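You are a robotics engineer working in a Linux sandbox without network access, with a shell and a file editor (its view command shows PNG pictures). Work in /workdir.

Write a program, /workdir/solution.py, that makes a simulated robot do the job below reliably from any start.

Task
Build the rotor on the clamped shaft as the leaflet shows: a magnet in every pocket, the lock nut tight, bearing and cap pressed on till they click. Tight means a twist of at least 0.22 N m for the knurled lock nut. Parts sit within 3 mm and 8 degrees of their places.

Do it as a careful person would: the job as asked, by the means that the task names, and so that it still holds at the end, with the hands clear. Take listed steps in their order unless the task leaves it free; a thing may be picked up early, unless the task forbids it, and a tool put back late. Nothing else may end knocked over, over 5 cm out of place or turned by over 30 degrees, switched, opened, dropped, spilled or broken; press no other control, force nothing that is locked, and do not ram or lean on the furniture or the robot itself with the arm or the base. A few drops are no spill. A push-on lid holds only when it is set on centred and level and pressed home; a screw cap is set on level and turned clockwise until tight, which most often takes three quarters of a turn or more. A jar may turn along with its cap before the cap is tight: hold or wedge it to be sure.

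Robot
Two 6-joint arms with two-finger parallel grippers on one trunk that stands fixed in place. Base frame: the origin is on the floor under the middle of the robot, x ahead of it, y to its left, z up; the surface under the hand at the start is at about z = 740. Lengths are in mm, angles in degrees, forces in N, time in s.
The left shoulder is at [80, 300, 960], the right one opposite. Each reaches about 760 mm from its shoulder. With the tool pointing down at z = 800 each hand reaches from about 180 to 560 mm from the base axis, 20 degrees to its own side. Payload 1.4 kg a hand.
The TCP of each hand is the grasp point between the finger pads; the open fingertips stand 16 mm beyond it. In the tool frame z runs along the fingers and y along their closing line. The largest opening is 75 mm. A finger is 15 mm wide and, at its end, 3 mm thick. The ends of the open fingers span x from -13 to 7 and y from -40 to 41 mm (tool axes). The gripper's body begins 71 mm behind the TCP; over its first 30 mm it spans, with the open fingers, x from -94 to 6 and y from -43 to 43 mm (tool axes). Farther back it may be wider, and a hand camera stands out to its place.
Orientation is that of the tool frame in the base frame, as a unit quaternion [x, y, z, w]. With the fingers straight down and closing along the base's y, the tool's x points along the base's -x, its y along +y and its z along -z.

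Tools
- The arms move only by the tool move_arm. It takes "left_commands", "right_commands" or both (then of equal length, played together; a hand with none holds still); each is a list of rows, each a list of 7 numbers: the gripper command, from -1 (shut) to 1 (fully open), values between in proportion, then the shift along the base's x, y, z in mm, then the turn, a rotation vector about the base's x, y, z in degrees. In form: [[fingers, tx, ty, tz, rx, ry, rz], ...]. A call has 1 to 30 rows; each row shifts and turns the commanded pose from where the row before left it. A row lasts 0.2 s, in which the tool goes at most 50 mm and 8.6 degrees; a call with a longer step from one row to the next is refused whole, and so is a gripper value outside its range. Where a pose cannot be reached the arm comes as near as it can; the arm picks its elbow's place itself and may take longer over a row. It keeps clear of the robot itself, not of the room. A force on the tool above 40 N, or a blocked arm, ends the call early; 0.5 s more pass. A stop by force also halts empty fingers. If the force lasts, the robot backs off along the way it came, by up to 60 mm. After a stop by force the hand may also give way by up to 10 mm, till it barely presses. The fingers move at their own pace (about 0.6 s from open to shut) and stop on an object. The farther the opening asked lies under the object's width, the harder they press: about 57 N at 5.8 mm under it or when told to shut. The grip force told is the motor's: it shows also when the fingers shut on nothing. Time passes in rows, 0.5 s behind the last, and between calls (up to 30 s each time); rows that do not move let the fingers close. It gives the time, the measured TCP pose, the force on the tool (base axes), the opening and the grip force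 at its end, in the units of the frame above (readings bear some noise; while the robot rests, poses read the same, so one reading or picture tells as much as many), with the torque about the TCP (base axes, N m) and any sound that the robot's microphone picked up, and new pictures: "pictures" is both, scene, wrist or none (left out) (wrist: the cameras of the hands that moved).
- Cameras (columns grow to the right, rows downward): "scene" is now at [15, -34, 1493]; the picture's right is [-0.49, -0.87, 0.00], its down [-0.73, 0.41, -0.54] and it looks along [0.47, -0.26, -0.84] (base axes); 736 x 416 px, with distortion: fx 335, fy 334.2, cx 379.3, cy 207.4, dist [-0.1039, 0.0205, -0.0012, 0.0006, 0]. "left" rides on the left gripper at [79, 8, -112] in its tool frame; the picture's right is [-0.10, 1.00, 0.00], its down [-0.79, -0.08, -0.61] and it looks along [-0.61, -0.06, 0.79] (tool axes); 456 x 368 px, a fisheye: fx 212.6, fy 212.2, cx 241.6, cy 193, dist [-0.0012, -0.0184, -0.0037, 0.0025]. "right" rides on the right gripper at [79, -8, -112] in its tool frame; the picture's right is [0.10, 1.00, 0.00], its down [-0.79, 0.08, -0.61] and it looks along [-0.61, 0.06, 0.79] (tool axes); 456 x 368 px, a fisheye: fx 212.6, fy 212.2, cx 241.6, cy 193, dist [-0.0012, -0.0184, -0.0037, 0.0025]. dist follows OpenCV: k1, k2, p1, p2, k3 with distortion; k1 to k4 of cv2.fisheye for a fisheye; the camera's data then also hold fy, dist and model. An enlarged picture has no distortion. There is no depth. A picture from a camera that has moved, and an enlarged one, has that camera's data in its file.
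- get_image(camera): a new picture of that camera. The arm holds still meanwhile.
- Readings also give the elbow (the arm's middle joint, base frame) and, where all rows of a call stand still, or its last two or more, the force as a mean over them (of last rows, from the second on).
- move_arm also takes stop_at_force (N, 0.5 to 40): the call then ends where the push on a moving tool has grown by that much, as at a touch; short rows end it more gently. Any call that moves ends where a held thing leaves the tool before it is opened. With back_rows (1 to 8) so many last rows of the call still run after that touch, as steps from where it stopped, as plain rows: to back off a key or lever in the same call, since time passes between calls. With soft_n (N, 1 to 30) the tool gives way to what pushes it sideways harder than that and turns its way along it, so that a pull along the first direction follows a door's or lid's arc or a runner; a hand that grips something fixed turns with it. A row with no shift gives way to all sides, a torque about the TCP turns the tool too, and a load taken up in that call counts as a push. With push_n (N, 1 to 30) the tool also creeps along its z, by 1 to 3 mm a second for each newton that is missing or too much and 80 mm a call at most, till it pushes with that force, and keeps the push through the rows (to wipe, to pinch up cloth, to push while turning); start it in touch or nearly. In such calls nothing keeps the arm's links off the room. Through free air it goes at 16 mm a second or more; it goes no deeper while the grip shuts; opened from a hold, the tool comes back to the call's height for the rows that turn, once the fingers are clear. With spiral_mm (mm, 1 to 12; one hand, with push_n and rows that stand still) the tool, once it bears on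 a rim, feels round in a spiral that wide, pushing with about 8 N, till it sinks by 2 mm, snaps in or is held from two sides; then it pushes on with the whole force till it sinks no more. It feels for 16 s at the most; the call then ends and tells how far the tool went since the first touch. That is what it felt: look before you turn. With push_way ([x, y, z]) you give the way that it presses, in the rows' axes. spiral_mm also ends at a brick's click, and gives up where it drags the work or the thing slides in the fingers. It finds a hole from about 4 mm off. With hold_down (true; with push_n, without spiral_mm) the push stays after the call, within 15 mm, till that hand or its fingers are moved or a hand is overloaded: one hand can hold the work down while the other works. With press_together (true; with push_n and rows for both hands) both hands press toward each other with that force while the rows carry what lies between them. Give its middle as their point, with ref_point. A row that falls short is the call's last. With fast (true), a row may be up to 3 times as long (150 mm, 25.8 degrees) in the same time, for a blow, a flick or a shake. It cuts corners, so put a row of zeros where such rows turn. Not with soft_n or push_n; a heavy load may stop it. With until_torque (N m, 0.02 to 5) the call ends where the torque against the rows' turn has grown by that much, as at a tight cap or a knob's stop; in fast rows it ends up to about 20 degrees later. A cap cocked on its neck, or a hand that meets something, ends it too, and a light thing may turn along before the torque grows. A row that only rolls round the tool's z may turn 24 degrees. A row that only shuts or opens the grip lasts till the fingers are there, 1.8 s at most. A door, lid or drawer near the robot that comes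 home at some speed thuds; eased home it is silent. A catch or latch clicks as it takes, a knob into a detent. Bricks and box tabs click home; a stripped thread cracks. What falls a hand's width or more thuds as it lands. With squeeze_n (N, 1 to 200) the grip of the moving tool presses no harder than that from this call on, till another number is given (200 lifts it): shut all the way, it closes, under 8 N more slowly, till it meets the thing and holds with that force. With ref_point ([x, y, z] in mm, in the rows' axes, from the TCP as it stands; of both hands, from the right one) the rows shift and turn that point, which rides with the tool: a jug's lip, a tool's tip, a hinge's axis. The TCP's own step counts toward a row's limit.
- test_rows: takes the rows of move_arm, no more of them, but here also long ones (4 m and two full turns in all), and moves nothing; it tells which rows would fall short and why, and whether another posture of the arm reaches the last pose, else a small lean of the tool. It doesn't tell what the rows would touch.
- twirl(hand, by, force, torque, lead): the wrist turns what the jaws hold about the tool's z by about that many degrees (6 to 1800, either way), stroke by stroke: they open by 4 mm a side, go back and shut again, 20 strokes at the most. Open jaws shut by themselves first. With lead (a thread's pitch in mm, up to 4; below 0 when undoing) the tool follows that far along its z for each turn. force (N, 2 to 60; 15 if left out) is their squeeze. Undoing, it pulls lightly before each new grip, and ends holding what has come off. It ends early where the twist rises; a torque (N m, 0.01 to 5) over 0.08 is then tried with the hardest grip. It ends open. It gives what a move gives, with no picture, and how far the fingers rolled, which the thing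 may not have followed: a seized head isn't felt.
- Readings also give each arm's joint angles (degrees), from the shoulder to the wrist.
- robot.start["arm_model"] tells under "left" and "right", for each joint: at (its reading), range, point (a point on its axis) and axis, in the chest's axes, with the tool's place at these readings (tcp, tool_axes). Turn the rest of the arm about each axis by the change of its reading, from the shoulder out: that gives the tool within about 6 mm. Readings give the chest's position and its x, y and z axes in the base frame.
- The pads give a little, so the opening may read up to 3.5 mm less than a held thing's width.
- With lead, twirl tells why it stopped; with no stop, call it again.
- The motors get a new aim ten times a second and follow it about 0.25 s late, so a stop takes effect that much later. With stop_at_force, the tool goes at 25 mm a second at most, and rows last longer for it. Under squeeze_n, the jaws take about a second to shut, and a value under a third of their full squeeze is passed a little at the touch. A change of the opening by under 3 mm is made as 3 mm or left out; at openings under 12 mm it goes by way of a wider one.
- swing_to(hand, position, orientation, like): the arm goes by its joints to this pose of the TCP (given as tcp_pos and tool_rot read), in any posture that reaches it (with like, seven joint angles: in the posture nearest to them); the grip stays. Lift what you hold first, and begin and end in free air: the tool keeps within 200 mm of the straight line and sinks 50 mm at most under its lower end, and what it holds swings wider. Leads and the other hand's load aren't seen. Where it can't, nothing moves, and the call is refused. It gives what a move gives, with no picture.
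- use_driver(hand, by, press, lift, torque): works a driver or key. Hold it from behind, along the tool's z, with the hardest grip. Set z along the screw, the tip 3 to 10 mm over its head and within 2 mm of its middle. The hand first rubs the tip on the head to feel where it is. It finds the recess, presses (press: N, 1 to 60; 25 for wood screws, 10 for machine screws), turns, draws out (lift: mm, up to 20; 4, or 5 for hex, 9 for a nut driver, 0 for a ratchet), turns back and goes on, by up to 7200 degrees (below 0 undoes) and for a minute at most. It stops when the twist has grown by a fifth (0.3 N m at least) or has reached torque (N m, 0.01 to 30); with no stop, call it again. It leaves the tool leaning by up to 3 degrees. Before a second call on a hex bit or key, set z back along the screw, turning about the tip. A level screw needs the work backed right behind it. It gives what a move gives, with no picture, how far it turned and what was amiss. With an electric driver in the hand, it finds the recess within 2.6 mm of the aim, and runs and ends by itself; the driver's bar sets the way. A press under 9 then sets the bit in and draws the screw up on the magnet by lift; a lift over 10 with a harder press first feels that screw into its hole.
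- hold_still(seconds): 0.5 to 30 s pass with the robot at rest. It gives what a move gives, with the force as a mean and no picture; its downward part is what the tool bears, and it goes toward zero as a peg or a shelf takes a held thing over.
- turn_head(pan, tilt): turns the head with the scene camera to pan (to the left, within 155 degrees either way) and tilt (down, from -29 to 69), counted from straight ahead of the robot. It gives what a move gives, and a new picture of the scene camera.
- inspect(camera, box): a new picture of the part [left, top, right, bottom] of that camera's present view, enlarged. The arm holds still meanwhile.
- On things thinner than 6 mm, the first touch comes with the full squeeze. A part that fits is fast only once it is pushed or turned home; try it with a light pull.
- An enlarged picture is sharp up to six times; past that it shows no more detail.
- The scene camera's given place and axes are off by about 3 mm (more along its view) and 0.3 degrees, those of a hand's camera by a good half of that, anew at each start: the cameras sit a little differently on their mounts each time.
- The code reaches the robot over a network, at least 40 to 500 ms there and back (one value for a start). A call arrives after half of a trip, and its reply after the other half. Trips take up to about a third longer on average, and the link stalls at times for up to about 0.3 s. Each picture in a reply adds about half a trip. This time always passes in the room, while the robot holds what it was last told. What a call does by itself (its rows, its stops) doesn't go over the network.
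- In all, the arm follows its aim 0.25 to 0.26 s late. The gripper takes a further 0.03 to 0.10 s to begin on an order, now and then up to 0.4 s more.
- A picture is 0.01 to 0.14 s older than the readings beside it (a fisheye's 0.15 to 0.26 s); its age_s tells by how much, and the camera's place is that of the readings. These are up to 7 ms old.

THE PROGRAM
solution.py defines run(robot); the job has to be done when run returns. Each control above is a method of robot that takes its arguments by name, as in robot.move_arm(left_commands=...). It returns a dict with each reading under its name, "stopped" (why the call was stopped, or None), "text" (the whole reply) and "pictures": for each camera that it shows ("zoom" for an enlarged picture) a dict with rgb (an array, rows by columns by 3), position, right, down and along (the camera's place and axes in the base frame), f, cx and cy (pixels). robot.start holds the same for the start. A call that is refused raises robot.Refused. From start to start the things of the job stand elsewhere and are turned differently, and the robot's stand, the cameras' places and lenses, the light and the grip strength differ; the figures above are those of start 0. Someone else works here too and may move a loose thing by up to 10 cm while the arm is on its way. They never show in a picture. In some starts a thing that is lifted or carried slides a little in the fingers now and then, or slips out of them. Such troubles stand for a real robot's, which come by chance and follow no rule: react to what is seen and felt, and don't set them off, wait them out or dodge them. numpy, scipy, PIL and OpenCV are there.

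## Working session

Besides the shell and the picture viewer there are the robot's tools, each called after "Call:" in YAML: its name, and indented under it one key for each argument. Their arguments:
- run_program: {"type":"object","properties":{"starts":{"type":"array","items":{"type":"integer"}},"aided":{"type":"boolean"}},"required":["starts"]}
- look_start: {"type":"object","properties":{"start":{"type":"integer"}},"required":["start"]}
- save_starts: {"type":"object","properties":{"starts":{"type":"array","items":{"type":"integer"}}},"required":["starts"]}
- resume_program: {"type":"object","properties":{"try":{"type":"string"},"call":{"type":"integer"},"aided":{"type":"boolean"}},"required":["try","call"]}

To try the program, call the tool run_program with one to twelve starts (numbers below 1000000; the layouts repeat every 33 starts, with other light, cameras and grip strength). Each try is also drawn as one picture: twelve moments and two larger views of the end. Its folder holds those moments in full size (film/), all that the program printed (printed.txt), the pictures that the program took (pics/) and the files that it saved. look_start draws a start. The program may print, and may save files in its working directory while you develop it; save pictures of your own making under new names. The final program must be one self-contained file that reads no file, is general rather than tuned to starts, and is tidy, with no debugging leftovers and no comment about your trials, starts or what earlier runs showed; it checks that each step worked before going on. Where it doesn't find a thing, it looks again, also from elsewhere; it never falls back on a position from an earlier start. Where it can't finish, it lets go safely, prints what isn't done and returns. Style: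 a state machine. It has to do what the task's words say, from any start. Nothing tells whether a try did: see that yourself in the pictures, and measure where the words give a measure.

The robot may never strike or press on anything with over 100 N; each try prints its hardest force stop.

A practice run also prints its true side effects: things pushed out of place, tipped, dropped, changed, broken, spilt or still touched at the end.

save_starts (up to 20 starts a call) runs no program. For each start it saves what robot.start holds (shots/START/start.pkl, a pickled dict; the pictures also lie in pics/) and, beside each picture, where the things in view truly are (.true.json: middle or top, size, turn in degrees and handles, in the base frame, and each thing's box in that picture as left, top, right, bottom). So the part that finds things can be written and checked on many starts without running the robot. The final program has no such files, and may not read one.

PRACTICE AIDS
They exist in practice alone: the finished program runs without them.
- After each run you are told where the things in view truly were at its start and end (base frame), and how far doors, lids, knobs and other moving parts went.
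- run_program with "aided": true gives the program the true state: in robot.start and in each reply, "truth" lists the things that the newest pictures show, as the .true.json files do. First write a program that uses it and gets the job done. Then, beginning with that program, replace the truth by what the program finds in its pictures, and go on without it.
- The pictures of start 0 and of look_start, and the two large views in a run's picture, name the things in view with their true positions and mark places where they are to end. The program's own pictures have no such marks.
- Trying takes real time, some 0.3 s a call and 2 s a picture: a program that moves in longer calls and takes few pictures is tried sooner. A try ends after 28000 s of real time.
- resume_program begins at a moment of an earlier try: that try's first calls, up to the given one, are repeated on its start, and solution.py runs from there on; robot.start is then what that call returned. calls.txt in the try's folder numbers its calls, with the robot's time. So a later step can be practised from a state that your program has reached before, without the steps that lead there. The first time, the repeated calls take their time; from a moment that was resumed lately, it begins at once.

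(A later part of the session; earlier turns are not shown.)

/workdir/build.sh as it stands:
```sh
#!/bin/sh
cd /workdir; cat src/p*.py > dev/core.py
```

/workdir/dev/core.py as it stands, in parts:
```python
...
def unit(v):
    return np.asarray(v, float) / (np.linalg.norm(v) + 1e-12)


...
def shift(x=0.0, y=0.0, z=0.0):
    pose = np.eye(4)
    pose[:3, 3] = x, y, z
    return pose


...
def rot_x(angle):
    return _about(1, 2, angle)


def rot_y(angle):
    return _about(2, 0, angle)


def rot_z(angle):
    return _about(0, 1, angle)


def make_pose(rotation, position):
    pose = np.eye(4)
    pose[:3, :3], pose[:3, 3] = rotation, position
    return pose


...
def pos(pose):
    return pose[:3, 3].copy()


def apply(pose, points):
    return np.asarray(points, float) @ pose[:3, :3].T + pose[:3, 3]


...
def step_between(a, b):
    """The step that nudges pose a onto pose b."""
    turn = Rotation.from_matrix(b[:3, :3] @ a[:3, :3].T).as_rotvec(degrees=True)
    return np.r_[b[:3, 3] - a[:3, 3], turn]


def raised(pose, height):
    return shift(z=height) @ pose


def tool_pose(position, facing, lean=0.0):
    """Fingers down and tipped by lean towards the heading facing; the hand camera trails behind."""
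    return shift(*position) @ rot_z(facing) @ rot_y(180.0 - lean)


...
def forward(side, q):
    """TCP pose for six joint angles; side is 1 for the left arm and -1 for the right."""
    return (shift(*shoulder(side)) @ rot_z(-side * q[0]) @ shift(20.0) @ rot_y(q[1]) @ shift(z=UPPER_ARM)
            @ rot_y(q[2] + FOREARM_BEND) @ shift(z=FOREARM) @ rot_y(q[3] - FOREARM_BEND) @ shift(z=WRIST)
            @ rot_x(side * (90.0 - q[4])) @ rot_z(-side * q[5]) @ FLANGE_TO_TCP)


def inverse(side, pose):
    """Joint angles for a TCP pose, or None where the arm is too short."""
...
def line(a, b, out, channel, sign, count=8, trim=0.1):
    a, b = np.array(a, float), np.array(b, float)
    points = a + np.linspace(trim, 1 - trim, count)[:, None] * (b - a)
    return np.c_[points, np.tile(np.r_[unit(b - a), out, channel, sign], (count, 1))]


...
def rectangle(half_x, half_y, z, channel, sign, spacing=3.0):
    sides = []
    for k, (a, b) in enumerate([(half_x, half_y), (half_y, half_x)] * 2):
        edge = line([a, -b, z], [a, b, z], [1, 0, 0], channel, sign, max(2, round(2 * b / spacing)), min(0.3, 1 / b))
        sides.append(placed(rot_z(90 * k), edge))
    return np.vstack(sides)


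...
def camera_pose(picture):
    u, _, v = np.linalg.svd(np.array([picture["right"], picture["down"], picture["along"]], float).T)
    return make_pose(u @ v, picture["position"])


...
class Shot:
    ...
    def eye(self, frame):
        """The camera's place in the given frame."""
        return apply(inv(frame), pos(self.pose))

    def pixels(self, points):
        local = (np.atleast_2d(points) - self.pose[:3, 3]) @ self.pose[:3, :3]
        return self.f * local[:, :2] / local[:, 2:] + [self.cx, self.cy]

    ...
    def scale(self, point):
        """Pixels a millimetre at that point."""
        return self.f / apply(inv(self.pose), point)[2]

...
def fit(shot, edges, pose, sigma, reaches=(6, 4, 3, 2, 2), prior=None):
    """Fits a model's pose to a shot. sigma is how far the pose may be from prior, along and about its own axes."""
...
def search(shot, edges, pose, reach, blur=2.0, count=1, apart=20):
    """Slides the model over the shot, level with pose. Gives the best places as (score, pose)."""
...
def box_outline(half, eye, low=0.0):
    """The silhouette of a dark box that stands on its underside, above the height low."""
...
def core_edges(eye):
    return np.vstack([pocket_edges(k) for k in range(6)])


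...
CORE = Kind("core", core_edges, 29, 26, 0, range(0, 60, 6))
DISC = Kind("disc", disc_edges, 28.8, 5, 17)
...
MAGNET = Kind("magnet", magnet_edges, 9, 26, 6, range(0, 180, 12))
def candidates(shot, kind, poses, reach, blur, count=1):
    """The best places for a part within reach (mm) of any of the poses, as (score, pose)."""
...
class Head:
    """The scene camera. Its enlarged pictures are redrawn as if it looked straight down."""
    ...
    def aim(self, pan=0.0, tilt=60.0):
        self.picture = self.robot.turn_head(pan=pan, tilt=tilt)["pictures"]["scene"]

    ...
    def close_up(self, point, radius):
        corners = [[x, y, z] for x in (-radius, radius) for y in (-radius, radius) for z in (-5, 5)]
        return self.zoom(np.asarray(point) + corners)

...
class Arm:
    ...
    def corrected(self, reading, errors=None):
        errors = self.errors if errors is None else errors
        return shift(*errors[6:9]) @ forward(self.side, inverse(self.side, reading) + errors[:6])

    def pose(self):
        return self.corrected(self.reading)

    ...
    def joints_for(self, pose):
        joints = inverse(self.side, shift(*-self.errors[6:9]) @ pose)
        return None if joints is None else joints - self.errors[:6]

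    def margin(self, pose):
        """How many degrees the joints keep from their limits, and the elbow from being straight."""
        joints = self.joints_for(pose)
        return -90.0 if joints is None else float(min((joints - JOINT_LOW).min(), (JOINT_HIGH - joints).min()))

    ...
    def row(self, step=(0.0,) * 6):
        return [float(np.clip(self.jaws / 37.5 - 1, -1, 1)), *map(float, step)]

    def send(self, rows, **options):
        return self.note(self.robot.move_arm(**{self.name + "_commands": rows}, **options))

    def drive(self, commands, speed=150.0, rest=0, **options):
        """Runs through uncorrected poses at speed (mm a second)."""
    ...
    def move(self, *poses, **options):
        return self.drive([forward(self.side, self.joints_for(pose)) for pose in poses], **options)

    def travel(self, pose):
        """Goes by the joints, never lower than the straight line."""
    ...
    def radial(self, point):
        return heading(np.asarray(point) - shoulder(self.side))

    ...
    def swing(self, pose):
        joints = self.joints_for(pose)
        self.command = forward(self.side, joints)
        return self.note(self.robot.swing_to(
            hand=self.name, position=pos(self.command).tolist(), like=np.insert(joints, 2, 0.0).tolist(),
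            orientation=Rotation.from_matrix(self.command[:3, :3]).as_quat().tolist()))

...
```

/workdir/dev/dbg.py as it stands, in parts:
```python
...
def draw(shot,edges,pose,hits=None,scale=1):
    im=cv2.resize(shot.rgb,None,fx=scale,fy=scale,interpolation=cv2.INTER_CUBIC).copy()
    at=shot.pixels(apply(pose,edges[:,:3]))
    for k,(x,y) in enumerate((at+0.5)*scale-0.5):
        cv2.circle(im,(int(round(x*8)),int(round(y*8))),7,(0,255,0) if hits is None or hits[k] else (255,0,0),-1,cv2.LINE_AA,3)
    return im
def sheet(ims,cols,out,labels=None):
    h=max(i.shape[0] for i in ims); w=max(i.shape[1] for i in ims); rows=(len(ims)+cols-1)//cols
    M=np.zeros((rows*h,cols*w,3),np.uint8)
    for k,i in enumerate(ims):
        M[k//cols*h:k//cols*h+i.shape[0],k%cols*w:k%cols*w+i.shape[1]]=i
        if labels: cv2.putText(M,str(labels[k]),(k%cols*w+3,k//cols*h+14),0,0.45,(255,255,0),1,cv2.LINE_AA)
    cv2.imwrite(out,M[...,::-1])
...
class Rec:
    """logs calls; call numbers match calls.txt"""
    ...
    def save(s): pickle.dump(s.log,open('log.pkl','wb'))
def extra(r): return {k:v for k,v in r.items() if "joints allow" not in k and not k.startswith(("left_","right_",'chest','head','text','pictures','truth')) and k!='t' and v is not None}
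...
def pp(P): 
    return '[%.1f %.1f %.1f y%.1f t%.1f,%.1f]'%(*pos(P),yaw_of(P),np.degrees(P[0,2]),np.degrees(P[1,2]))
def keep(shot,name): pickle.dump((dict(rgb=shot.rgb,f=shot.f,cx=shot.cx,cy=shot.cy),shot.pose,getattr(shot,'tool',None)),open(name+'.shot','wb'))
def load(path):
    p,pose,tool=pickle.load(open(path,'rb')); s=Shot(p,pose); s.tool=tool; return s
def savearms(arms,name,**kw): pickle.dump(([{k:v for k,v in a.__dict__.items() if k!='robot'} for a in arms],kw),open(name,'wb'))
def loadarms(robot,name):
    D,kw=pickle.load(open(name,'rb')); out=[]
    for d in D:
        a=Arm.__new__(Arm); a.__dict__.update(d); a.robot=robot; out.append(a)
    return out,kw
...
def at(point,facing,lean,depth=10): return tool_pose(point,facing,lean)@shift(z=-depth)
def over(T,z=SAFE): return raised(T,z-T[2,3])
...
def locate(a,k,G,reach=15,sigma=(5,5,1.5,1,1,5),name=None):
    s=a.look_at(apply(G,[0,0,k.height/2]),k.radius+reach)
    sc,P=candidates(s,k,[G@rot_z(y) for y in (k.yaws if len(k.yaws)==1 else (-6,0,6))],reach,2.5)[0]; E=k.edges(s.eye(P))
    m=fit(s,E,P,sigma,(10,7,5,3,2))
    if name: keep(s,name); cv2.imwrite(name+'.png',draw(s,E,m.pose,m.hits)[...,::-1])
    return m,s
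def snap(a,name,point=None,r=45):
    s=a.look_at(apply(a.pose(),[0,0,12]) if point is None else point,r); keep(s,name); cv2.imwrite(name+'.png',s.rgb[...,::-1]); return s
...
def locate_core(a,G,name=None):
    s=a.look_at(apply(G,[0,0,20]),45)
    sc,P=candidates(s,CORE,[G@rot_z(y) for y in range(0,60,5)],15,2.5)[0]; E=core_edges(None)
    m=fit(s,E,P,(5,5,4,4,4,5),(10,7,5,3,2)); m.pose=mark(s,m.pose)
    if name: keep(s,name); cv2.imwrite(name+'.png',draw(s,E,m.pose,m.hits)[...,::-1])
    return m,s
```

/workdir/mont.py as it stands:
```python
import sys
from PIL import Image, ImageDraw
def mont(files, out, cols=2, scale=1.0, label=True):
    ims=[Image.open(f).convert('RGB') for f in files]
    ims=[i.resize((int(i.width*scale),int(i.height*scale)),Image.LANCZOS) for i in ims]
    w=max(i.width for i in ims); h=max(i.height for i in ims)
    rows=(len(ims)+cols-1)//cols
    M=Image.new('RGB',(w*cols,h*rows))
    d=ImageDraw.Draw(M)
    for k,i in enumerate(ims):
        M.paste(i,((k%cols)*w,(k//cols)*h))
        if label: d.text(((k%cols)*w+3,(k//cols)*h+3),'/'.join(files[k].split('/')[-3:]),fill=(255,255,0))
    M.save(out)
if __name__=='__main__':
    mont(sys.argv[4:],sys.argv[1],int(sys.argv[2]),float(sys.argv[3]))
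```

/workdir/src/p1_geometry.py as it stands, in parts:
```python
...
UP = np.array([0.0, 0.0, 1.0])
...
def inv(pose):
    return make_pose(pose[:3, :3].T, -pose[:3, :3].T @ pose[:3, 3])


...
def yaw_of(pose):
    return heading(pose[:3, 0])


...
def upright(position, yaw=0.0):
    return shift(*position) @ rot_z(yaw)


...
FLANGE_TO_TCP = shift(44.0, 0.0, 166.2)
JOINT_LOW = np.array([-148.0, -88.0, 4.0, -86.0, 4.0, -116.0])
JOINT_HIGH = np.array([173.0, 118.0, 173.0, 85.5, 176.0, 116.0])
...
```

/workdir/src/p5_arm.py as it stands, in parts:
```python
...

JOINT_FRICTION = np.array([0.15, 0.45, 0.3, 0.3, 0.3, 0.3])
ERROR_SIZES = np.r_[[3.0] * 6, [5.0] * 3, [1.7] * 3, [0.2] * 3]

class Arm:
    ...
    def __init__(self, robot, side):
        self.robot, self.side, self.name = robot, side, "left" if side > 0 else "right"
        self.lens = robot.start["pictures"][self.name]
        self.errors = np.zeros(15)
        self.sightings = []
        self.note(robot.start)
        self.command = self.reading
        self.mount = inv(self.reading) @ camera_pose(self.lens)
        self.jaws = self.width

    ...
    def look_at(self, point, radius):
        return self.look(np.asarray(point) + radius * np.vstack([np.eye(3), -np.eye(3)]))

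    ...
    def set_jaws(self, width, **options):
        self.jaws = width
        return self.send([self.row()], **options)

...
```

```bash
cd /workdir && cat >> dev/dbg.py <<'E'
def plot(series,w=290,h=290,title=''):
    im=np.full((h,w,3),255,np.uint8); X=np.concatenate([s[0] for s in series]); Y=np.concatenate([s[1] for s in series])
    lo,hi=np.array([X.min(),Y.min()]),np.array([X.max(),Y.max()]); d=hi-lo+1e-9; lo-=.05*d; hi+=.05*d
    f=lambda x,y:(int((x-lo[0])/(hi[0]-lo[0])*w),int(h-(y-lo[1])/(hi[1]-lo[1])*h))
    cv2.line(im,f(lo[0],0),f(hi[0],0),(200,200,200)); cv2.line(im,f(0,lo[1]),f(0,hi[1]),(200,200,200))
    for x,y,c in series:
        for p in zip(x,y): cv2.circle(im,f(*p),2,c,-1)
    cv2.putText(im,'%s x%.2f..%.2f y%.2f..%.2f'%(title,X.min(),X.max(),Y.min(),Y.max()),(2,12),0,.4,(0,0,0),1,cv2.LINE_AA); cv2.rectangle(im,(0,0),(w-1,h-1),(0,0,0)); return im
E
cat > dev/t_fr.py <<'E'
import sys; sys.path.insert(0,'/workdir/dev')
from dbg import *
D=pickle.load(open(sys.argv[1],'rb')); tag=np.array([d[0] for d in D]); C=np.array([d[1] for d in D]); Q=np.array([d[2] for d in D])
ims=[plot([(C[tag==t,j]-C[0,j],Q[tag==t,j]-C[0,j],c) for t,c in (('stair',(0,0,255)),('stair3',(0,160,0)))],title=str(j)) for j in range(6)]
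for j in range(6):
    ims.append(plot([(C[i,j]-Q[i-1,j],C[i,j]-Q[i,j],c) for t,c in (('rand1',(255,0,0)),('rand3',(0,160,0)),('rand8',(0,0,255)),('wait',(0,0,0))) for i in [np.where(tag==t)[0]]]))
sheet(ims,6,'/tmp/m.png')
i=np.where(tag=='wait')[0]; print(abs(Q[i]-Q[i-1]).max(0))
E
python dev/t_fr.py runs/013_start14/D.pkl
```

```text
[0.12 0.23 0.33 0.27 0.19 0.14]
```

View /tmp/m.png

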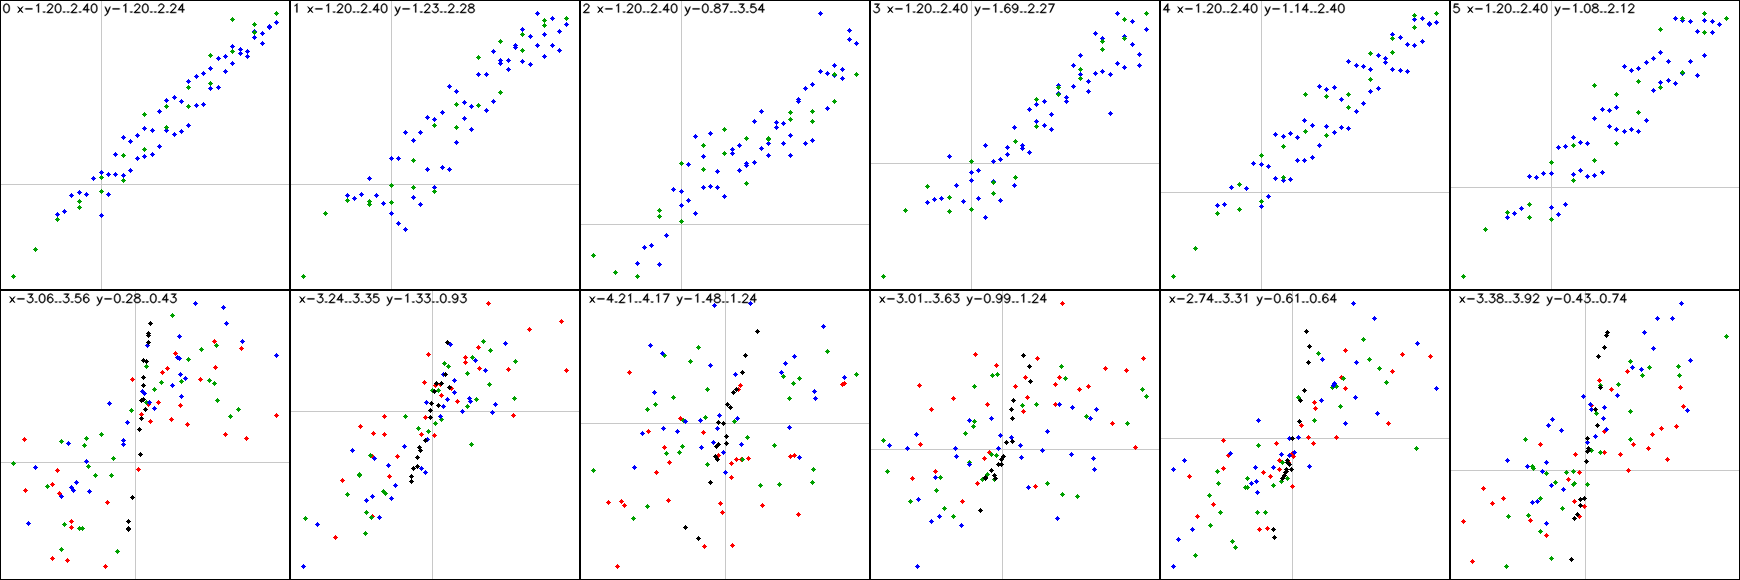

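```bash
cd /workdir && cat > /tmp/t.py <<'E'
import sys; sys.path.insert(0,'/workdir/dev')
from dbg import *
L=pickle.load(open('runs/011_start14/log.pkl','rb')); E=[]
for n,kw,r in L:
    if 't' in r:
        P=make_pose(Rotation.from_quat(r['right_tool_rot']).as_matrix(),r['right_tcp_pos']); j=np.delete(r['right_joint angles'],2)
        E.append(np.r_[inverse(-1,P)-j,step_between(forward(-1,j),P)])
E=np.array(E); print(E.mean(0),'\n',E.std(0))
D=pickle.load(open('runs/013_start14/D.pkl','rb'))
for d in D[:55:2]: print((d[2]-d[1]).round(2),step_between(forward(1,d[1]),forward(1,d[2])).round(2))
print(D[0][1])
E
python /tmp/t.py
```

```text
[ 0.    0.02 -0.    0.01  0.01  0.01 -0.05 -0.05 -0.12 -0.02  0.02 -0.01] 
 [0.03 0.07 0.1  0.09 0.06 0.05 0.2  0.28 0.29 0.07 0.07 0.05]
[-0.41 -0.4   0.56 -0.25 -0.19 -0.24] [ 0.97  2.91  0.63 -0.15  0.01  0.13]
[-0.07 -0.8   1.28 -1.   -0.02 -0.41] [ 0.23  0.84  0.57 -0.23 -0.46 -0.33]
[-0.22 -0.67  1.13 -0.95 -0.24 -0.19] [ 0.8   0.95  0.29 -0.44 -0.29 -0.01]
[-0.23 -0.65  1.   -0.92 -0.18 -0.45] [ 1.28  1.14  0.69 -0.4  -0.41 -0.25]
[-0.3  -0.6   0.53 -0.62 -0.17 -0.06] [ 1.96  1.01  2.37 -0.53 -0.48  0.21]
[-0.34 -0.12  0.04 -0.07 -0.19 -0.32] [ 1.55  1.86  0.82 -0.2  -0.04 -0.01]
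[-0.43 -0.16 -0.04 -0.14 -0.35 -0.52] [ 2.25  1.79  1.45 -0.4  -0.11 -0.14]
[-0.36 -0.3   0.3  -0.24 -0.21 -0.22] [ 1.45  1.9   1.06 -0.28 -0.09  0.11]
[-0.33 -0.07  0.46 -0.35 -0.21 -0.31] [ 1.06  1.99 -1.46 -0.11  0.14 -0.  ]
[-0.21 -0.16  0.54 -0.41 -0.16 -0.42] [ 0.58  1.46 -1.1  -0.09  0.05 -0.22]
[-0.33 -0.16  0.53 -0.49 -0.38 -0.64] [ 1.1   1.61 -1.07 -0.29  0.11 -0.35]
[-0.22 -0.36  0.4  -0.41 -0.18 -0.19] [ 1.13  0.84  0.95 -0.34 -0.19  0.01]
[-0.28 -0.27  0.63 -0.38 -0.12 -0.36] [ 0.66  2.16 -0.67 -0.07  0.05 -0.08]
[-0.36  0.01  0.25 -0.05  0.13 -0.32] [ 1.33  3.24 -1.15  0.27  0.09  0.05]
[-0.26  0.28 -0.06  0.27 -0.01 -0.1 ] [ 0.3   2.31 -1.77  0.29  0.39  0.15]
[ 0.    0.27 -0.39  0.08  0.31  0.22] [ 1.28 -0.04 -0.4   0.2  -0.21  0.25]
[ 0.05  0.05  0.49 -0.52  0.24 -0.07] [ 0.36  0.19 -2.56  0.21 -0.13 -0.09]
[ 0.05  0.37 -0.04  0.08  0.28  0.16] [-0.15  0.5  -2.64  0.44  0.17  0.15]
[ 0.14  0.26  0.16 -0.03  0.55  0.24] [-0.35  0.59 -2.75  0.63  0.01  0.17]
[ 0.14  0.09  0.73 -0.43  0.4   0.46] [-0.95  0.36 -3.98  0.48  0.12  0.38]
[0.16 0.5  0.11 0.02 0.61 0.13] [-0.44  0.81 -4.43  0.84  0.17  0.08]
[ 0.14  0.26 -0.13 -0.06  0.36  0.23] [ 0.38 -0.56 -1.51  0.3  -0.13  0.16]
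[ 0.16  0.29  0.24 -0.33  0.38  0.15] [ 0.1  -0.45 -3.41  0.4  -0.03  0.06]
[ 0.2   0.48 -0.01  0.08  0.57  0.3 ] [-0.47  0.14 -3.83  0.72  0.16  0.21]
[ 0.16  0.35  0.33 -0.12  0.37  0.17] [-0.93  0.21 -4.27  0.58  0.27  0.08]
[ 0.07  0.05  0.02 -0.12  0.25  0.32] [ 0.32 -0.35 -0.54  0.12 -0.13  0.29]
[ 0.26  0.26  0.05 -0.11  0.46  0.14] [-0.32 -0.82 -2.33  0.45 -0.08 -0.01]
[ 0.21  0.45 -0.04  0.02  0.42  0.23] [-0.45 -0.51 -3.45  0.53  0.16  0.12]
[34.49 45.03 51.8  70.78 90.85 21.08]
```

```bash
cd /workdir && cat > solution.py <<'E'
import sys; sys.path.insert(0,'/workdir/dev')
from dbg import *
def run(robot):
    robot=Rec(robot)
    (L,R),kw=loadarms(robot,'/workdir/dev/s14_a.pkl'); plate,found=kw['plate'],kw['found']
    a=L; rng=np.random.default_rng(0); D=[]
    B=np.array([.22,.45,.15,.2,.3,.28])
    a.travel(tool_pose([400,100,930],-20,15))
    for mode,(ff,gain,speed,rest) in enumerate([(0,1,30,0),(1,.7,30,0),(1,.7,10,0),(1,.5,30,3),(0.5,.7,30,0)]):
      E=[]
      for i in range(10):
        T=tool_pose([rng.uniform(420,480),rng.uniform(-40,20),905],rng.uniform(-90,20),20)
        while a.margin(raised(T,45))<3: T=shift(-7,7)@T
        a.move(raised(T,45)@shift(*rng.uniform(-10,10,2))); sag=np.zeros(6); e=[]
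        for h in (28,18,11,6,3,0,-3):
            W=raised(T,h); q=a.joints_for(W); q0=inverse(1,a.reading)
            a.drive([forward(1,q+sag+ff*B*np.tanh((q-q0)/0.15))],speed=speed,rest=rest)
            q1=inverse(1,a.reading); D.append((mode,q,q0,inverse(1,a.command),q1)); sag+=gain*(q-q1)
            d=rot_z(-a.radial(pos(T)))[:3,:3]@(apply(a.pose(),[0,0,30])-apply(W,[0,0,30])); e.append(d)
        E.append(e)
      print(mode,np.sqrt((np.array(E)**2).mean(0)).round(1).tolist())
    pickle.dump(D,open('D.pkl','wb'))
E
```

```text
(no output)
```

Call:
resume_program:
  try: "010_start14"
  call: 42

```text
start 14: the program crashed; ended at 74 s after 1 calls; force stops 0; side effects: none; picture: runs/014_start14/film.png
truly, at the start (base frame, mm): balance disc middle [474.0, -272.0, 759.0], turned -103.0 degrees; rotor core middle [535.0, -18.0, 753.0], turned 0.0 degrees; magnet block middle [333.0, 241.0, 759.0], turned -70.0 degrees; magnet block middle [349.0, 198.0, 759.0], turned -70.0 degrees; magnet block middle [365.0, 155.0, 759.0], turned -70.0 degrees; magnet block middle [380.0, 112.0, 759.0], turned -70.0 degrees; magnet block middle [385.0, 260.0, 759.0], turned -70.0 degrees; magnet block middle [401.0, 217.0, 759.0], turned -70.0 degrees; balance disc middle [452.0, -364.0, 759.0], turned -103.0 degrees; rotor core middle [313.0, -73.0, 753.0], turned -149.0 degrees; magnet block middle [416.0, 174.0, 759.0], turned -70.0 degrees; magnet block middle [432.0, 130.0, 759.0], turned -70.0 degrees; magnet block middle [437.0, 279.0, 759.0], turned -70.0 degrees; magnet block middle [452.0, 236.0, 759.0], turned -70.0 degrees; magnet block middle [468.0, 193.0, 759.0], turned -70.0 degrees; magnet block middle [484.0, 149.0,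 759.0], turned -70.0 degrees
truly, at the end (base frame, mm): balance disc middle [474.0, -272.0, 759.0], turned -103.0 degrees; rotor core middle [535.0, -18.0, 753.0], turned 0.0 degrees; magnet block middle [333.0, 241.0, 759.0], turned -70.0 degrees; magnet block middle [349.0, 198.0, 759.0], turned -70.0 degrees; magnet block middle [365.0, 155.0, 759.0], turned -70.0 degrees; magnet block middle [380.0, 112.0, 759.0], turned -70.0 degrees; magnet block middle [385.0, 260.0, 759.0], turned -70.0 degrees; magnet block middle [401.0, 217.0, 759.0], turned -70.0 degrees; balance disc middle [452.0, -364.0, 759.0], turned -103.0 degrees; rotor core middle [313.0, -73.0, 753.0], turned -149.0 degrees; magnet block middle [416.0, 174.0, 759.0], turned -70.0 degrees; magnet block middle [432.0, 130.0, 759.0], turned -70.0 degrees; magnet block middle [437.0, 279.0, 759.0], turned -70.0 degrees; magnet block middle [468.0, 193.0, 759.0], turned -70.0 degrees; magnet block middle [484.0, 149.0, 759.0], turned -70.0 degrees; knurled lock nut middle [466.0, -129.0, 746.0], turned -17.0 degrees
Traceback (most recent call last):
  File "solution.py", line 14, in run
    a.move(raised(T,45)@shift(*rng.uniform(-10,10,2))); sag=np.zeros(6); e=[]
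    ~~~~~~^^^^^^^^^^^^^^^^^^^^^^^^^^^^^^^^^^^^^^^^^^^^
  File "/workdir/dev/core.py", line 647, in move
    return self.drive([forward(self.side, self.joints_for(pose)) for pose in poses], **options)
                       ~~~~~~~^^^^^^^^^^^^^^^^^^^^^^^^^^^^^^^^^^
  File "/workdir/dev/core.py", line 114, in forward
    return (shift(*shoulder(side)) @ rot_z(-side * q[0]) @ shift(20.0) @ rot_y(q[1]) @ shift(z=UPPER_ARM)
                                                   ~^^^
TypeError: 'NoneType' object is not subscriptable
```

```bash
cd /workdir && sed -i 's/while a.margin(raised(T,45))<3: T=shift(-7,7)@T/while a.margin(shift(10,-10,45)@T)<3 or inverse(1,shift(10,-10,45)@T)[2]<35: T=shift(-7,7)@T/' solution.py
```

```text
(no output)
```

Call:
resume_program:
  try: "010_start14"
  call: 42

```text
start 14: the program ran to its end; ended at 633 s after 401 calls; force stops 0; side effects: none; picture: runs/015_start14/film.png
truly, at the start (base frame, mm): balance disc middle [474.0, -272.0, 759.0], turned -103.0 degrees; rotor core middle [535.0, -18.0, 753.0], turned 0.0 degrees; magnet block middle [333.0, 241.0, 759.0], turned -70.0 degrees; magnet block middle [349.0, 198.0, 759.0], turned -70.0 degrees; magnet block middle [365.0, 155.0, 759.0], turned -70.0 degrees; magnet block middle [380.0, 112.0, 759.0], turned -70.0 degrees; magnet block middle [385.0, 260.0, 759.0], turned -70.0 degrees; magnet block middle [401.0, 217.0, 759.0], turned -70.0 degrees; balance disc middle [452.0, -364.0, 759.0], turned -103.0 degrees; rotor core middle [313.0, -73.0, 753.0], turned -149.0 degrees; magnet block middle [416.0, 174.0, 759.0], turned -70.0 degrees; magnet block middle [432.0, 130.0, 759.0], turned -70.0 degrees; magnet block middle [437.0, 279.0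, 759.0], turned -70.0 degrees; magnet block middle [452.0, 236.0, 759.0], turned -70.0 degrees; magnet block middle [468.0, 193.0, 759.0], turned -70.0 degrees; magnet block middle [484.0, 149.0, 759.0], turned -70.0 degrees
truly, at the end (base frame, mm): balance disc middle [474.0, -272.0, 759.0], turned -103.0 degrees; rotor core middle [535.0, -18.0, 753.0], turned 0.0 degrees; magnet block middle [333.0, 241.0, 759.0], turned -70.0 degrees; magnet block middle [349.0, 198.0, 759.0], turned -70.0 degrees; magnet block middle [365.0, 155.0, 759.0], turned -70.0 degrees; magnet block middle [380.0, 112.0, 759.0], turned -70.0 degrees; magnet block middle [385.0, 260.0, 759.0], turned -70.0 degrees; magnet block middle [401.0, 217.0, 759.0], turned -70.0 degrees; balance disc middle [452.0, -364.0, 759.0], turned -103.0 degrees; rotor core middle [313.0, -73.0, 753.0], turned -149.0 degrees; magnet block middle [416.0, 174.0, 759.0], turned -70.0 degrees; magnet block middle [432.0, 130.0, 759.0], turned -70.0 degrees; magnet block middle [437.0, 279.0, 759.0], turned -70.0 degrees; magnet block middle [452.0, 236.0, 759.0], turned -70.0 degrees; magnet block middle [468.0, 193.0, 759.0], turned -70.0 degrees; magnet block middle [484.0, 149.0, 759.0], turned -70.0 degrees
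0 [[1.7, 1.6, 3.7], [0.8, 1.1, 1.5], [0.6, 0.8, 1.5], [0.7, 0.5, 2.3], [0.7, 0.8, 1.7], [0.5, 0.6, 1.2], [0.8, 0.3, 1.6]]
1 [[2.3, 1.6, 2.8], [1.1, 0.9, 2.2], [0.6, 1.0, 1.9], [0.7, 0.8, 1.4], [0.5, 1.1, 1.4], [0.5, 1.0, 0.9], [0.8, 0.9, 1.3]]
2 [[4.7, 1.4, 5.6], [1.3, 1.2, 2.1], [0.9, 1.1, 2.0], [0.8, 1.0, 1.7], [0.7, 1.1, 1.8], [0.7, 1.0, 1.3], [0.7, 0.9, 1.5]]
3 [[5.3, 1.1, 4.5], [2.2, 0.6, 1.9], [1.4, 0.5, 1.8], [1.1, 0.5, 2.4], [0.8, 0.5, 1.0], [0.7, 0.2, 1.5], [0.8, 0.5, 1.7]]
4 [[6.0, 1.8, 5.5], [3.3, 0.7, 3.0], [0.9, 1.2, 1.7], [0.8, 0.7, 1.8], [0.9, 0.8, 1.9], [0.5, 0.8, 1.5], [0.8, 0.8, 1.3]]
```

```bash
cd /workdir
python - <<'E'
s=open('src/p5_arm.py').read()
s=s.replace("JOINT_FRICTION = np.array([0.15, 0.45, 0.3, 0.3, 0.3, 0.3])\n","")
s=s.replace('''        return self.drive([forward(self.side, self.joints_for(pose)) for pose in poses], **options)
''','''        return self.drive([forward(self.side, self.joints_for(pose) + self.sag) for pose in poses], **options)

    def steer(self, pose, speed=40.0, gain=0.8):
        """Moves through free air, and learns how far the soft joints trail."""
        self.move(pose, speed=speed, rest=1)
        self.sag = np.clip(self.sag + gain * (self.joints_for(pose) - inverse(self.side, self.reading)), -4, 4)

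    def descend(self, pose, heights):
        """Comes down over a pose in stages, each of which corrects the next."""
        for height in heights:
            self.steer(raised(pose, height), speed=max(30.0, 3.0 * height))
''')
s=s.replace("        self.sightings = []\n","        self.sightings = []\n        self.sag = np.zeros(6)\n")
open('src/p5_arm.py','w').write(s)
s=open('src/p1_geometry.py').read().replace("[-148.0, -88.0, 4.0,","[-148.0, -88.0, 26.0,")
open('src/p1_geometry.py','w').write(s)
s=open('dev/dbg.py').read().replace("a.robot=robot; out","a.robot=robot; a.sag=d.get('sag',np.zeros(6)); out")
s+='''
def home(a): a.sag=np.zeros(6); a.travel(tool_pose([130,560*a.side,960],75*a.side))
def pick(a,k,G,f,lean,z,opening=75):
    T=at(pos(G)+UP*z,f,lean)
    a.travel(over(T)); 
    if a.jaws!=opening: a.set_jaws(opening)
    a.steer(raised(T,40),150)
    if k is CORE: m,s=locate_core(a,G,'p_'+k.name)
    else: m,s=locate(a,k,G,sigma=(5,5,1.5,.5,.5,1e-3 if len(k.yaws)==1 else 5),name='p_'+k.name)
    T=at(pos(m.pose)+UP*z,f if k is not MAGNET else yaw_of(m.pose),lean); a.descend(T,(20,8,0)); T=a.pose()
    a.set_jaws(0); w=a.width
    a.move(raised(T,30),speed=40); a.sag=np.zeros(6); a.move(over(T))
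    held=inv(T)@m.pose; s=a.look_at(apply(a.pose()@held,[0,0,k.height/2]),k.radius+14)
    P=s.tool@held; P=candidates(s,k,[P],6,2.5)[0][1]; E=k.edges(s.eye(P)) if k is not MAGNET else box_outline([2.5,9,13],s.eye(P))
    m2=fit(s,E,P,(3,3,2,3,3,1e-3 if len(k.yaws)==1 else 3),(14,10,7,5,3,2)); keep(s,'h_'+k.name); cv2.imwrite('h_'+k.name+'.png',draw(s,E,m2.pose,m2.hits)[...,::-1])
    print(k.name,pp(m.pose),'%.2f'%m.share,'w',w,a.width,'held',pp(inv(s.tool@held)@m2.pose),'%.2f'%m2.share); return inv(s.tool)@m2.pose
'''
open('dev/dbg.py','w').write(s)
E
./build.sh
cat > solution.py <<'E'
import sys; sys.path.insert(0,'/workdir/dev')
from dbg import *
def run(robot):
    robot=Rec(robot)
    (L,R),kw=loadarms(robot,'/workdir/dev/s14_a.pkl'); plate,found=kw['plate'],kw['found']
    H=Head(robot); H.aim(); a=R
    def tool(h,dx=0,dy=0,yaw=0): return plate@shift(dx,dy,h)@rot_z(yaw)@inv(held)
    def where(tag): print(tag,pp(inv(plate)@a.pose()@held),a.force,extra(a.reply)); return (inv(plate)@a.pose()@held)[2,3]
    held=pick(a,DISC,found['disc'][0],5,12,2.5); y=30-180
    a.travel(tool(185,yaw=y)); a.descend(tool(0,yaw=y),(160,148,125,112)); where(112); a.move(tool(90,yaw=y),speed=20); where(90); a.move(tool(64,yaw=y),speed=30); where(64)
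    a.set_jaws(75); a.move(over(a.pose())); a.sag[:]=0
    held=pick(a,CORE,found['core'][0],5,12,20)
    a.travel(tool(185)); a.descend(tool(0),(172,160,148,130,118,110)); where(110); a.move(tool(90),speed=20); where(90); a.move(tool(70),speed=20); where(70); a.move(tool(42),speed=20)
    if where(42)<55:
        a.sag[:]=0; a.move(a.pose()); a.set_jaws(75); a.move(raised(a.pose(),40),speed=60); m,s=locate_core(a,plate@shift(z=49),'a10'); print(pp(inv(plate)@m.pose),m.share)
        a.move(over(a.pose())); home(a)
        savearms((L,R),'/workdir/dev/s14_c.pkl',**kw); print(len(robot.log)+42)
        a=L; held=pick(a,MAGNET,upright([432,133,746],20),20,20,22,32)
    savearms((L,R),'/workdir/dev/s14_d.pkl',held=held,**kw); print(len(robot.log)+42); robot.save()
E
```

```text
(no output)
```

Call:
resume_program:
  try: "010_start14"
  call: 42

```text
start 14: the program ran to its end; ended at 162 s after 59 calls; force stops 0; side effects: ro magnet7 is still touched; picture: runs/016_start14/film.png
truly, at the start (base frame, mm): balance disc middle [474.0, -272.0, 759.0], turned -103.0 degrees; rotor core middle [535.0, -18.0, 753.0], turned 0.0 degrees; magnet block middle [333.0, 241.0, 759.0], turned -70.0 degrees; magnet block middle [349.0, 198.0, 759.0], turned -70.0 degrees; magnet block middle [365.0, 155.0, 759.0], turned -70.0 degrees; magnet block middle [380.0, 112.0, 759.0], turned -70.0 degrees; magnet block middle [385.0, 260.0, 759.0], turned -70.0 degrees; magnet block middle [401.0, 217.0, 759.0], turned -70.0 degrees; balance disc middle [452.0, -364.0, 759.0], turned -103.0 degrees; rotor core middle [313.0, -73.0, 753.0], turned -149.0 degrees; magnet block middle [416.0, 174.0, 759.0], turned -70.0 degrees; magnet block middle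 [432.0, 130.0, 759.0], turned -70.0 degrees; magnet block middle [437.0, 279.0, 759.0], turned -70.0 degrees; magnet block middle [452.0, 236.0, 759.0], turned -70.0 degrees; magnet block middle [468.0, 193.0, 759.0], turned -70.0 degrees; magnet block middle [484.0, 149.0, 759.0], turned -70.0 degrees
truly, at the end (base frame, mm): balance disc middle [455.0, -30.0, 787.0], turned -75.0 degrees; rotor core middle [535.0, -18.0, 753.0], turned 0.0 degrees; magnet block middle [333.0, 241.0, 759.0], turned -70.0 degrees; magnet block middle [349.0, 198.0, 759.0], turned -70.0 degrees; magnet block middle [364.0, 155.0, 759.0], turned -70.0 degrees; magnet block middle [380.0, 112.0, 759.0], turned -70.0 degrees; magnet block middle [385.0, 260.0, 759.0], turned -70.0 degrees; magnet block middle [400.0, 217.0, 759.0], turned -70.0 degrees; balance disc middle [452.0, -364.0, 759.0], turned -103.0 degrees; rotor core middle [455.0, -30.0, 802.0], turned -90.0 degrees; magnet block middle [416.0, 174.0, 759.0], turned -70.0 degrees; magnet block middle [432.0, 131.0, 913.0], turned -70.0 degrees; magnet block middle [436.0, 279.0, 759.0], turned -70.0 degrees; magnet block middle [452.0, 236.0, 759.0], turned -70.0 degrees; magnet block middle [468.0, 192.0, 759.0], turned -70.0 degrees; knurled lock nut middle [466.0, -129.0, 746.0], turned -17.0 degrees
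disc [470.9 -269.0 754.9 y-0.0 t0.1,0.1] 0.85 w 56.6 56.3 held [-2.3 -0.4 0.1 y0.0 t-1.3,0.5] 0.87
112 [0.9 0.9 110.2 y-150.0 t-0.2,-0.1] [ 0.1  0.7 -1.4] {}
90 [0.9 -0.9 96.9 y-149.9 t0.2,0.2] [-2.5 -1.1 -1. ] {}
64 [1.2 -0.5 70.1 y-149.9 t-0.0,0.2] [-0.8  0.2 -0.6] {}
core [309.9 -69.9 740.2 y121.3 t-0.0,0.0] 1.00 w 57.3 57.3 held [-0.5 1.8 0.7 y0.3 t-0.0,0.1] 1.00
110 [0.3 -0.4 111.1 y0.1 t0.2,0.3] [ 2.5  2.2 -3.9] {}
90 [0.3 0.4 94.2 y0.1 t0.2,0.3] [-3.8 -2.1 -4. ] {}
70 [0.7 -0.0 76.8 y0.1 t0.1,0.4] [ 0.8  1.2 -2.8] {}
42 [0.8 -0.2 50.0 y0.1 t0.1,0.4] [ 1.4  1.8 -3.2] {}
[0.4 -0.2 49.0 y0.2 t0.1,0.1] 0.875
90
magnet [432.3 133.9 744.3 y20.2 t0.1,-0.2] 0.97 w 16.6 16.6 held [-0.2 -0.4 -2.7 y0.1 t0.0,-0.0] 0.59
101
```

```bash
cd /workdir/runs/016_start14 && python ../../mont.py /tmp/m.png 3 1 a10.png p_magnet.png h_magnet.png
```

```text
(no output)
```

View /tmp/m.png

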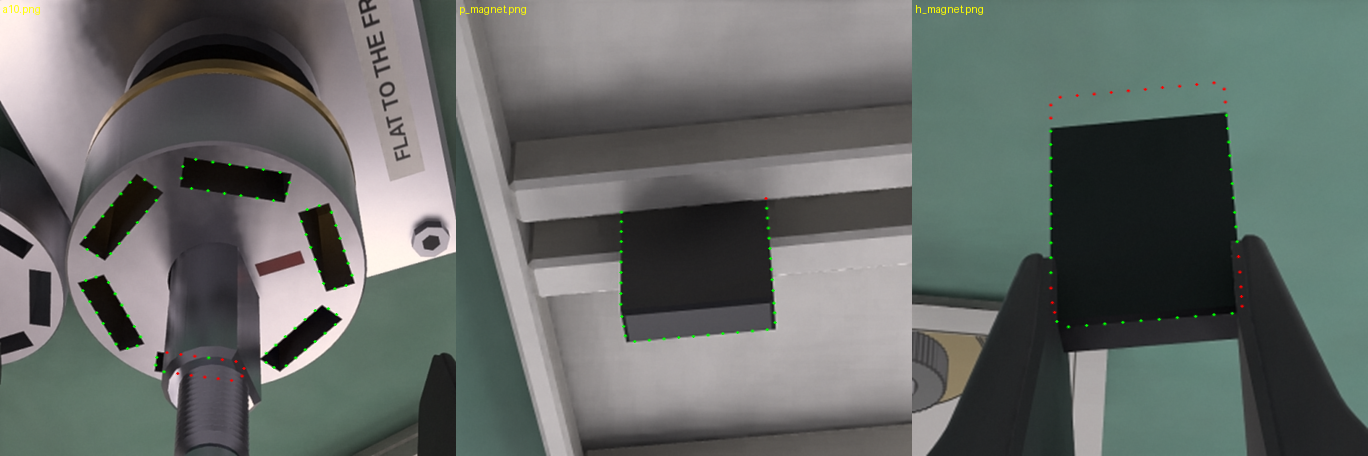

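```bash
cd /workdir && cat >> dev/dbg.py <<'E'
def held_magnet(a,held,name=None):
    s=a.look_at(apply(a.pose()@held,[0,0,13]),22); P=s.tool@held; E=box_outline([2.5,9,13],s.eye(P))
    E=E[(E[:,2]<13)|(E[:,2]>25.9)&(abs(E[:,4])>.9)]
    P=search(s,E,P,45,2.5)[0][1]
    m=fit(s,E,P,(3,3,3,2,4,2),(10,7,5,3,2),prior=s.tool@held)
    if name: keep(s,name); cv2.imwrite(name+'.png',draw(s,E,m.pose,m.hits)[...,::-1])
    return inv(s.tool)@m.pose,m
def core_on_shaft(a,G,name=None):
    s=a.look_at(apply(G,[0,0,26]),36); E=core_edges(None)
    P=search(s,E,G,6*s.scale(pos(G)),2.0)[0][1]
    m=fit(s,E,P,(3,3,1.5,.5,.5,2),(8,5,3,2,2),prior=G)
    if name: keep(s,name); cv2.imwrite(name+'.png',draw(s,E,m.pose,m.hits)[...,::-1])
    return m
E
cat > solution.py <<'E'
import sys; sys.path.insert(0,'/workdir/dev')
from dbg import *
def run(robot):
    robot=Rec(robot)
    (L,R),kw=loadarms(robot,'/workdir/dev/s14_d.pkl'); plate=kw['plate']; a=L
    held,m=held_magnet(a,kw['held']@shift(z=2.7),'h0'); print('held',pp(inv(kw['held'])@held),m.share,m.spread)
    n=0
    for k,flip,mode in [(0,1,'B'),(0,1,'A'),(5,1,'B'),(5,1,'A'),(3,0,'B'),(3,0,'A'),(2,0,'B'),(2,0,'A')]:
        n+=1; core=plate@shift(z=49)
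        def pocket(): return core@rot_z(60*k)@shift(22.3,0,26)@rot_z(180*flip)
        T=pocket()@inv(held)
        if a.margin(over(T,915))<1: print('far',k); continue
        a.travel(over(T,915)); a.sag[:]=0; a.descend(T,(30,16))
        m=core_on_shaft(a,core,f'c{n}'); print(n,mode,'core',pp(inv(core)@m.pose),'%.2f'%m.share); core=m.pose; K=pocket()
        def where(tag): print('  ',tag,pp(inv(K)@a.pose()@held),a.force.round(0),extra(a.reply) or ''); return (inv(K)@a.pose()@held)[2,3]
        if mode=='A':
            a.descend(K@inv(held),(9,5,2)); where('over')
            r=a.send([a.row()]*5,push_n=5,spiral_mm=3,push_way=[0,0,-1]); where('spiral'); a.command=a.reading
        else:
            def tilted(x,y,z,f=1): return K@shift(x,y,z)@rot_y(-14*f)@rot_x(-7*f)@shift(2.5,-9,0)@inv(held)
            a.descend(tilted(0,6.5,0),(12,7,3)); 
            a.move(tilted(0,6.5,-6),speed=15); where('touch')
            a.move(tilted(-7,13,-7),speed=15); where('corner')
            a.move(tilted(-7,13,-8,.5),tilted(-6,12,-10,0),speed=15); where('upright')
            a.move(tilted(-2.5,9,-15,0),speed=15); where('in')
        snap(a,f'e{n}',pos(K),35)
        a.move(K@shift(z=20)@inv(held),speed=30); a.move(over(T,915)); a.swing(over(T,915))
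        h2,m=held_magnet(a,held,f'h{n}'); print('   slip',pp(inv(held)@h2),'%.2f'%m.share); held=h2
    robot.save()
E
```

```text
(no output)
```

Call:
resume_program:
  try: "016_start14"
  call: 101

```text
start 14: the program ran to its end; ended at 267 s after 59 calls; force stops 0; side effects: ro magnet7 is still touched; picture: runs/017_start14/film.png
truly, at the start (base frame, mm): balance disc middle [474.0, -272.0, 759.0], turned -103.0 degrees; rotor core middle [535.0, -18.0, 753.0], turned 0.0 degrees; magnet block middle [333.0, 241.0, 759.0], turned -70.0 degrees; magnet block middle [349.0, 198.0, 759.0], turned -70.0 degrees; magnet block middle [365.0, 155.0, 759.0], turned -70.0 degrees; magnet block middle [380.0, 112.0, 759.0], turned -70.0 degrees; magnet block middle [385.0, 260.0, 759.0], turned -70.0 degrees; magnet block middle [401.0, 217.0, 759.0], turned -70.0 degrees; balance disc middle [452.0, -364.0, 759.0], turned -103.0 degrees; rotor core middle [313.0, -73.0, 753.0], turned -149.0 degrees; magnet block middle [416.0, 174.0, 759.0], turned -70.0 degrees; magnet block middle [432.0, 130.0, 759.0], turned -70.0 degrees; magnet block middle [437.0, 279.0, 759.0], turned -70.0 degrees; magnet block middle [452.0, 236.0, 759.0], turned -70.0 degrees; magnet block middle [468.0, 193.0, 759.0], turned -70.0 degrees; magnet block middle [484.0, 149.0, 759.0], turned -70.0 degrees
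truly, at the end (base frame, mm): balance disc middle [455.0, -30.0, 787.0], turned -74.0 degrees; rotor core middle [535.0, -18.0, 753.0], turned 0.0 degrees; magnet block middle [333.0, 241.0, 759.0], turned -70.0 degrees; magnet block middle [349.0, 198.0, 759.0], turned -70.0 degrees; magnet block middle [364.0, 155.0, 759.0], turned -70.0 degrees; magnet block middle [380.0, 112.0, 759.0], turned -70.0 degrees; magnet block middle [385.0, 260.0, 759.0], turned -70.0 degrees; magnet block middle [400.0, 217.0, 759.0], turned -70.0 degrees; balance disc middle [452.0, -364.0, 759.0], turned -103.0 degrees; rotor core middle [455.0, -30.0, 802.0], turned -90.0 degrees; magnet block middle [416.0, 174.0, 759.0], turned -70.0 degrees; magnet block middle [443.0, -12.0, 892.0], turned -150.0 degrees; magnet block middle [436.0, 279.0, 759.0], turned -70.0 degrees; magnet block middle [468.0, 192.0, 759.0], turned -70.0 degrees; magnet block middle [483.0, 149.0, 759.0], turned -70.0 degrees; knurled lock nut middle [466.0, -129.0, 746.0], turned -17.0 degrees
held [0.6 -0.1 4.1 y-0.4 t-4.4,0.2] 1.0 [0.33 0.08 0.34 0.45 0.35 0.58]
1 B core [0.9 1.4 0.5 y0.1 t0.0,-0.1] 0.77
   touch [3.2 -3.7 1.2 y0.1 t-14.3,7.2] [-0.  0. -1.] 
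   corner [1.7 -1.7 0.2 y0.4 t-15.3,8.0] [ 1. -1.  0.] 
   upright [0.5 1.1 -6.2 y-0.1 t-1.5,0.4] [-1.  1. -1.] 
   in [0.7 0.6 -11.3 y-0.2 t-0.9,-0.1] [-1.  2.  1.] 
   slip [0.1 -0.1 -0.2 y0.0 t0.2,0.0] 1.00
2 A core [-0.4 -0.4 0.4 y0.6 t-0.0,-0.1] 0.76
   over [2.1 -2.2 7.1 y-0.1 t-0.5,0.6] [ 0. -1.  0.] 
   spiral [2.2 -5.7 -1.2 y1.2 t-3.4,2.3] [ 2. -1.  8.] {'the left tool went since the first touch': [0.5, -0.3, -0.1]}
   slip [-0.3 0.1 0.4 y-0.1 t-0.1,0.0] 1.00
3 B core [-0.6 0.0 -0.0 y0.6 t-0.1,-0.2] 0.74
   touch [3.3 -1.9 0.6 y0.0 t-14.2,6.8] [-1.  0. -0.] 
   corner [1.2 2.9 0.5 y0.0 t-14.8,7.3] [-2. -1.  1.] 
   upright [-1.0 0.8 -6.3 y0.0 t-0.9,1.0] [-3.  3. -1.] 
   in [-0.3 -0.5 -9.9 y0.0 t-0.6,0.8] [-1.  1. -0.] 
   slip [0.1 0.0 -0.1 y0.1 t-0.0,-0.1] 1.00
4 A core [0.0 0.7 0.4 y-0.4 t-0.0,-0.2] 0.76
   over [0.2 -0.4 3.3 y-0.1 t0.0,-0.4] [ 0.  0. -0.] 
   spiral [-0.7 0.4 -19.2 y-0.7 t-1.4,-1.1] [-1.  1.  4.] {'the left tool went since the first touch': [0.0, 0.4, -2.5]}
   slip [-0.2 -0.1 0.3 y-0.1 t-0.3,0.2] 1.00
far 3
far 3
far 2
far 2
```

```bash
cd /workdir
cat > solution.py <<'E'
import sys; sys.path.insert(0,'/workdir/dev')
from dbg import *
def run(robot):
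    (L,R),kw=loadarms(robot,'/workdir/dev/s14_a.pkl'); a=R
    H=Head(robot); H.aim(0,50); eye=pos(camera_pose(H.picture))
    a.travel(tool_pose([400,-200,1000],15,30))
    q=inverse(-1,a.command); best=None
    for q4 in (8,172):
        q[4]=q4
        if forward(-1,q)[1,2]>0.5: break
    n=0
    for axis,w in ((1,18),(0,18),(0,75)):
        rolls=np.arange(-110,111,1.); sc=[abs(unit(pos(P)-eye)@P[:3,axis]) for r in rolls for P in [a.corrected(forward(-1,np.r_[q[:5],r]))]]
        q[5]=rolls[np.argmax(sc)]; a.travel(a.corrected(forward(-1,q))); a.set_jaws(w); print(max(sc))
        s=H.close_up(apply(a.pose(),[-10,0,-70]),95); s.tool=a.pose(); keep(s,f'g{n}'); n+=1
E
cat > /tmp/t.py <<'E'
import sys; sys.path.insert(0,'/workdir/dev')
from dbg import *
ims=[]
for n,axis in enumerate((0,1,1)):
    s=load(f'{sys.argv[1]}/g{n}.shot'); k=2.6
    z,u=np.meshgrid(np.arange(-170,30,1/k),np.arange(-110,110,1/k)); P=np.zeros((*z.shape,3)); P[...,2]=z; P[...,axis]=u
    a=s.pixels(apply(s.tool,P.reshape(-1,3))).reshape(*z.shape,2).astype(np.float32); im=cv2.remap(s.rgb,a[...,0],a[...,1],cv2.INTER_LINEAR)
    im=(255*(im/255.)**.6).astype(np.uint8); o=im.copy()
    for v in range(-160,30,20): cv2.line(o,(int((v+170)*k),0),(int((v+170)*k),999),(255,0,0) if v==0 else (255,255,0)); cv2.putText(im,str(v),(int((v+170)*k)-12,12),0,.4,(0,0,255))
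    for v in range(-100,110,20): cv2.line(o,(0,int((v+110)*k)),(999,int((v+110)*k)),(255,0,0) if v==0 else (255,255,0)); cv2.putText(im,str(v),(0,int((v+110)*k)),0,.4,(0,0,255))
    ims.append(cv2.addWeighted(im,.65,o,.35,0))
sheet(ims,3,'/tmp/m.png')
E
```

```text
(no output)
```

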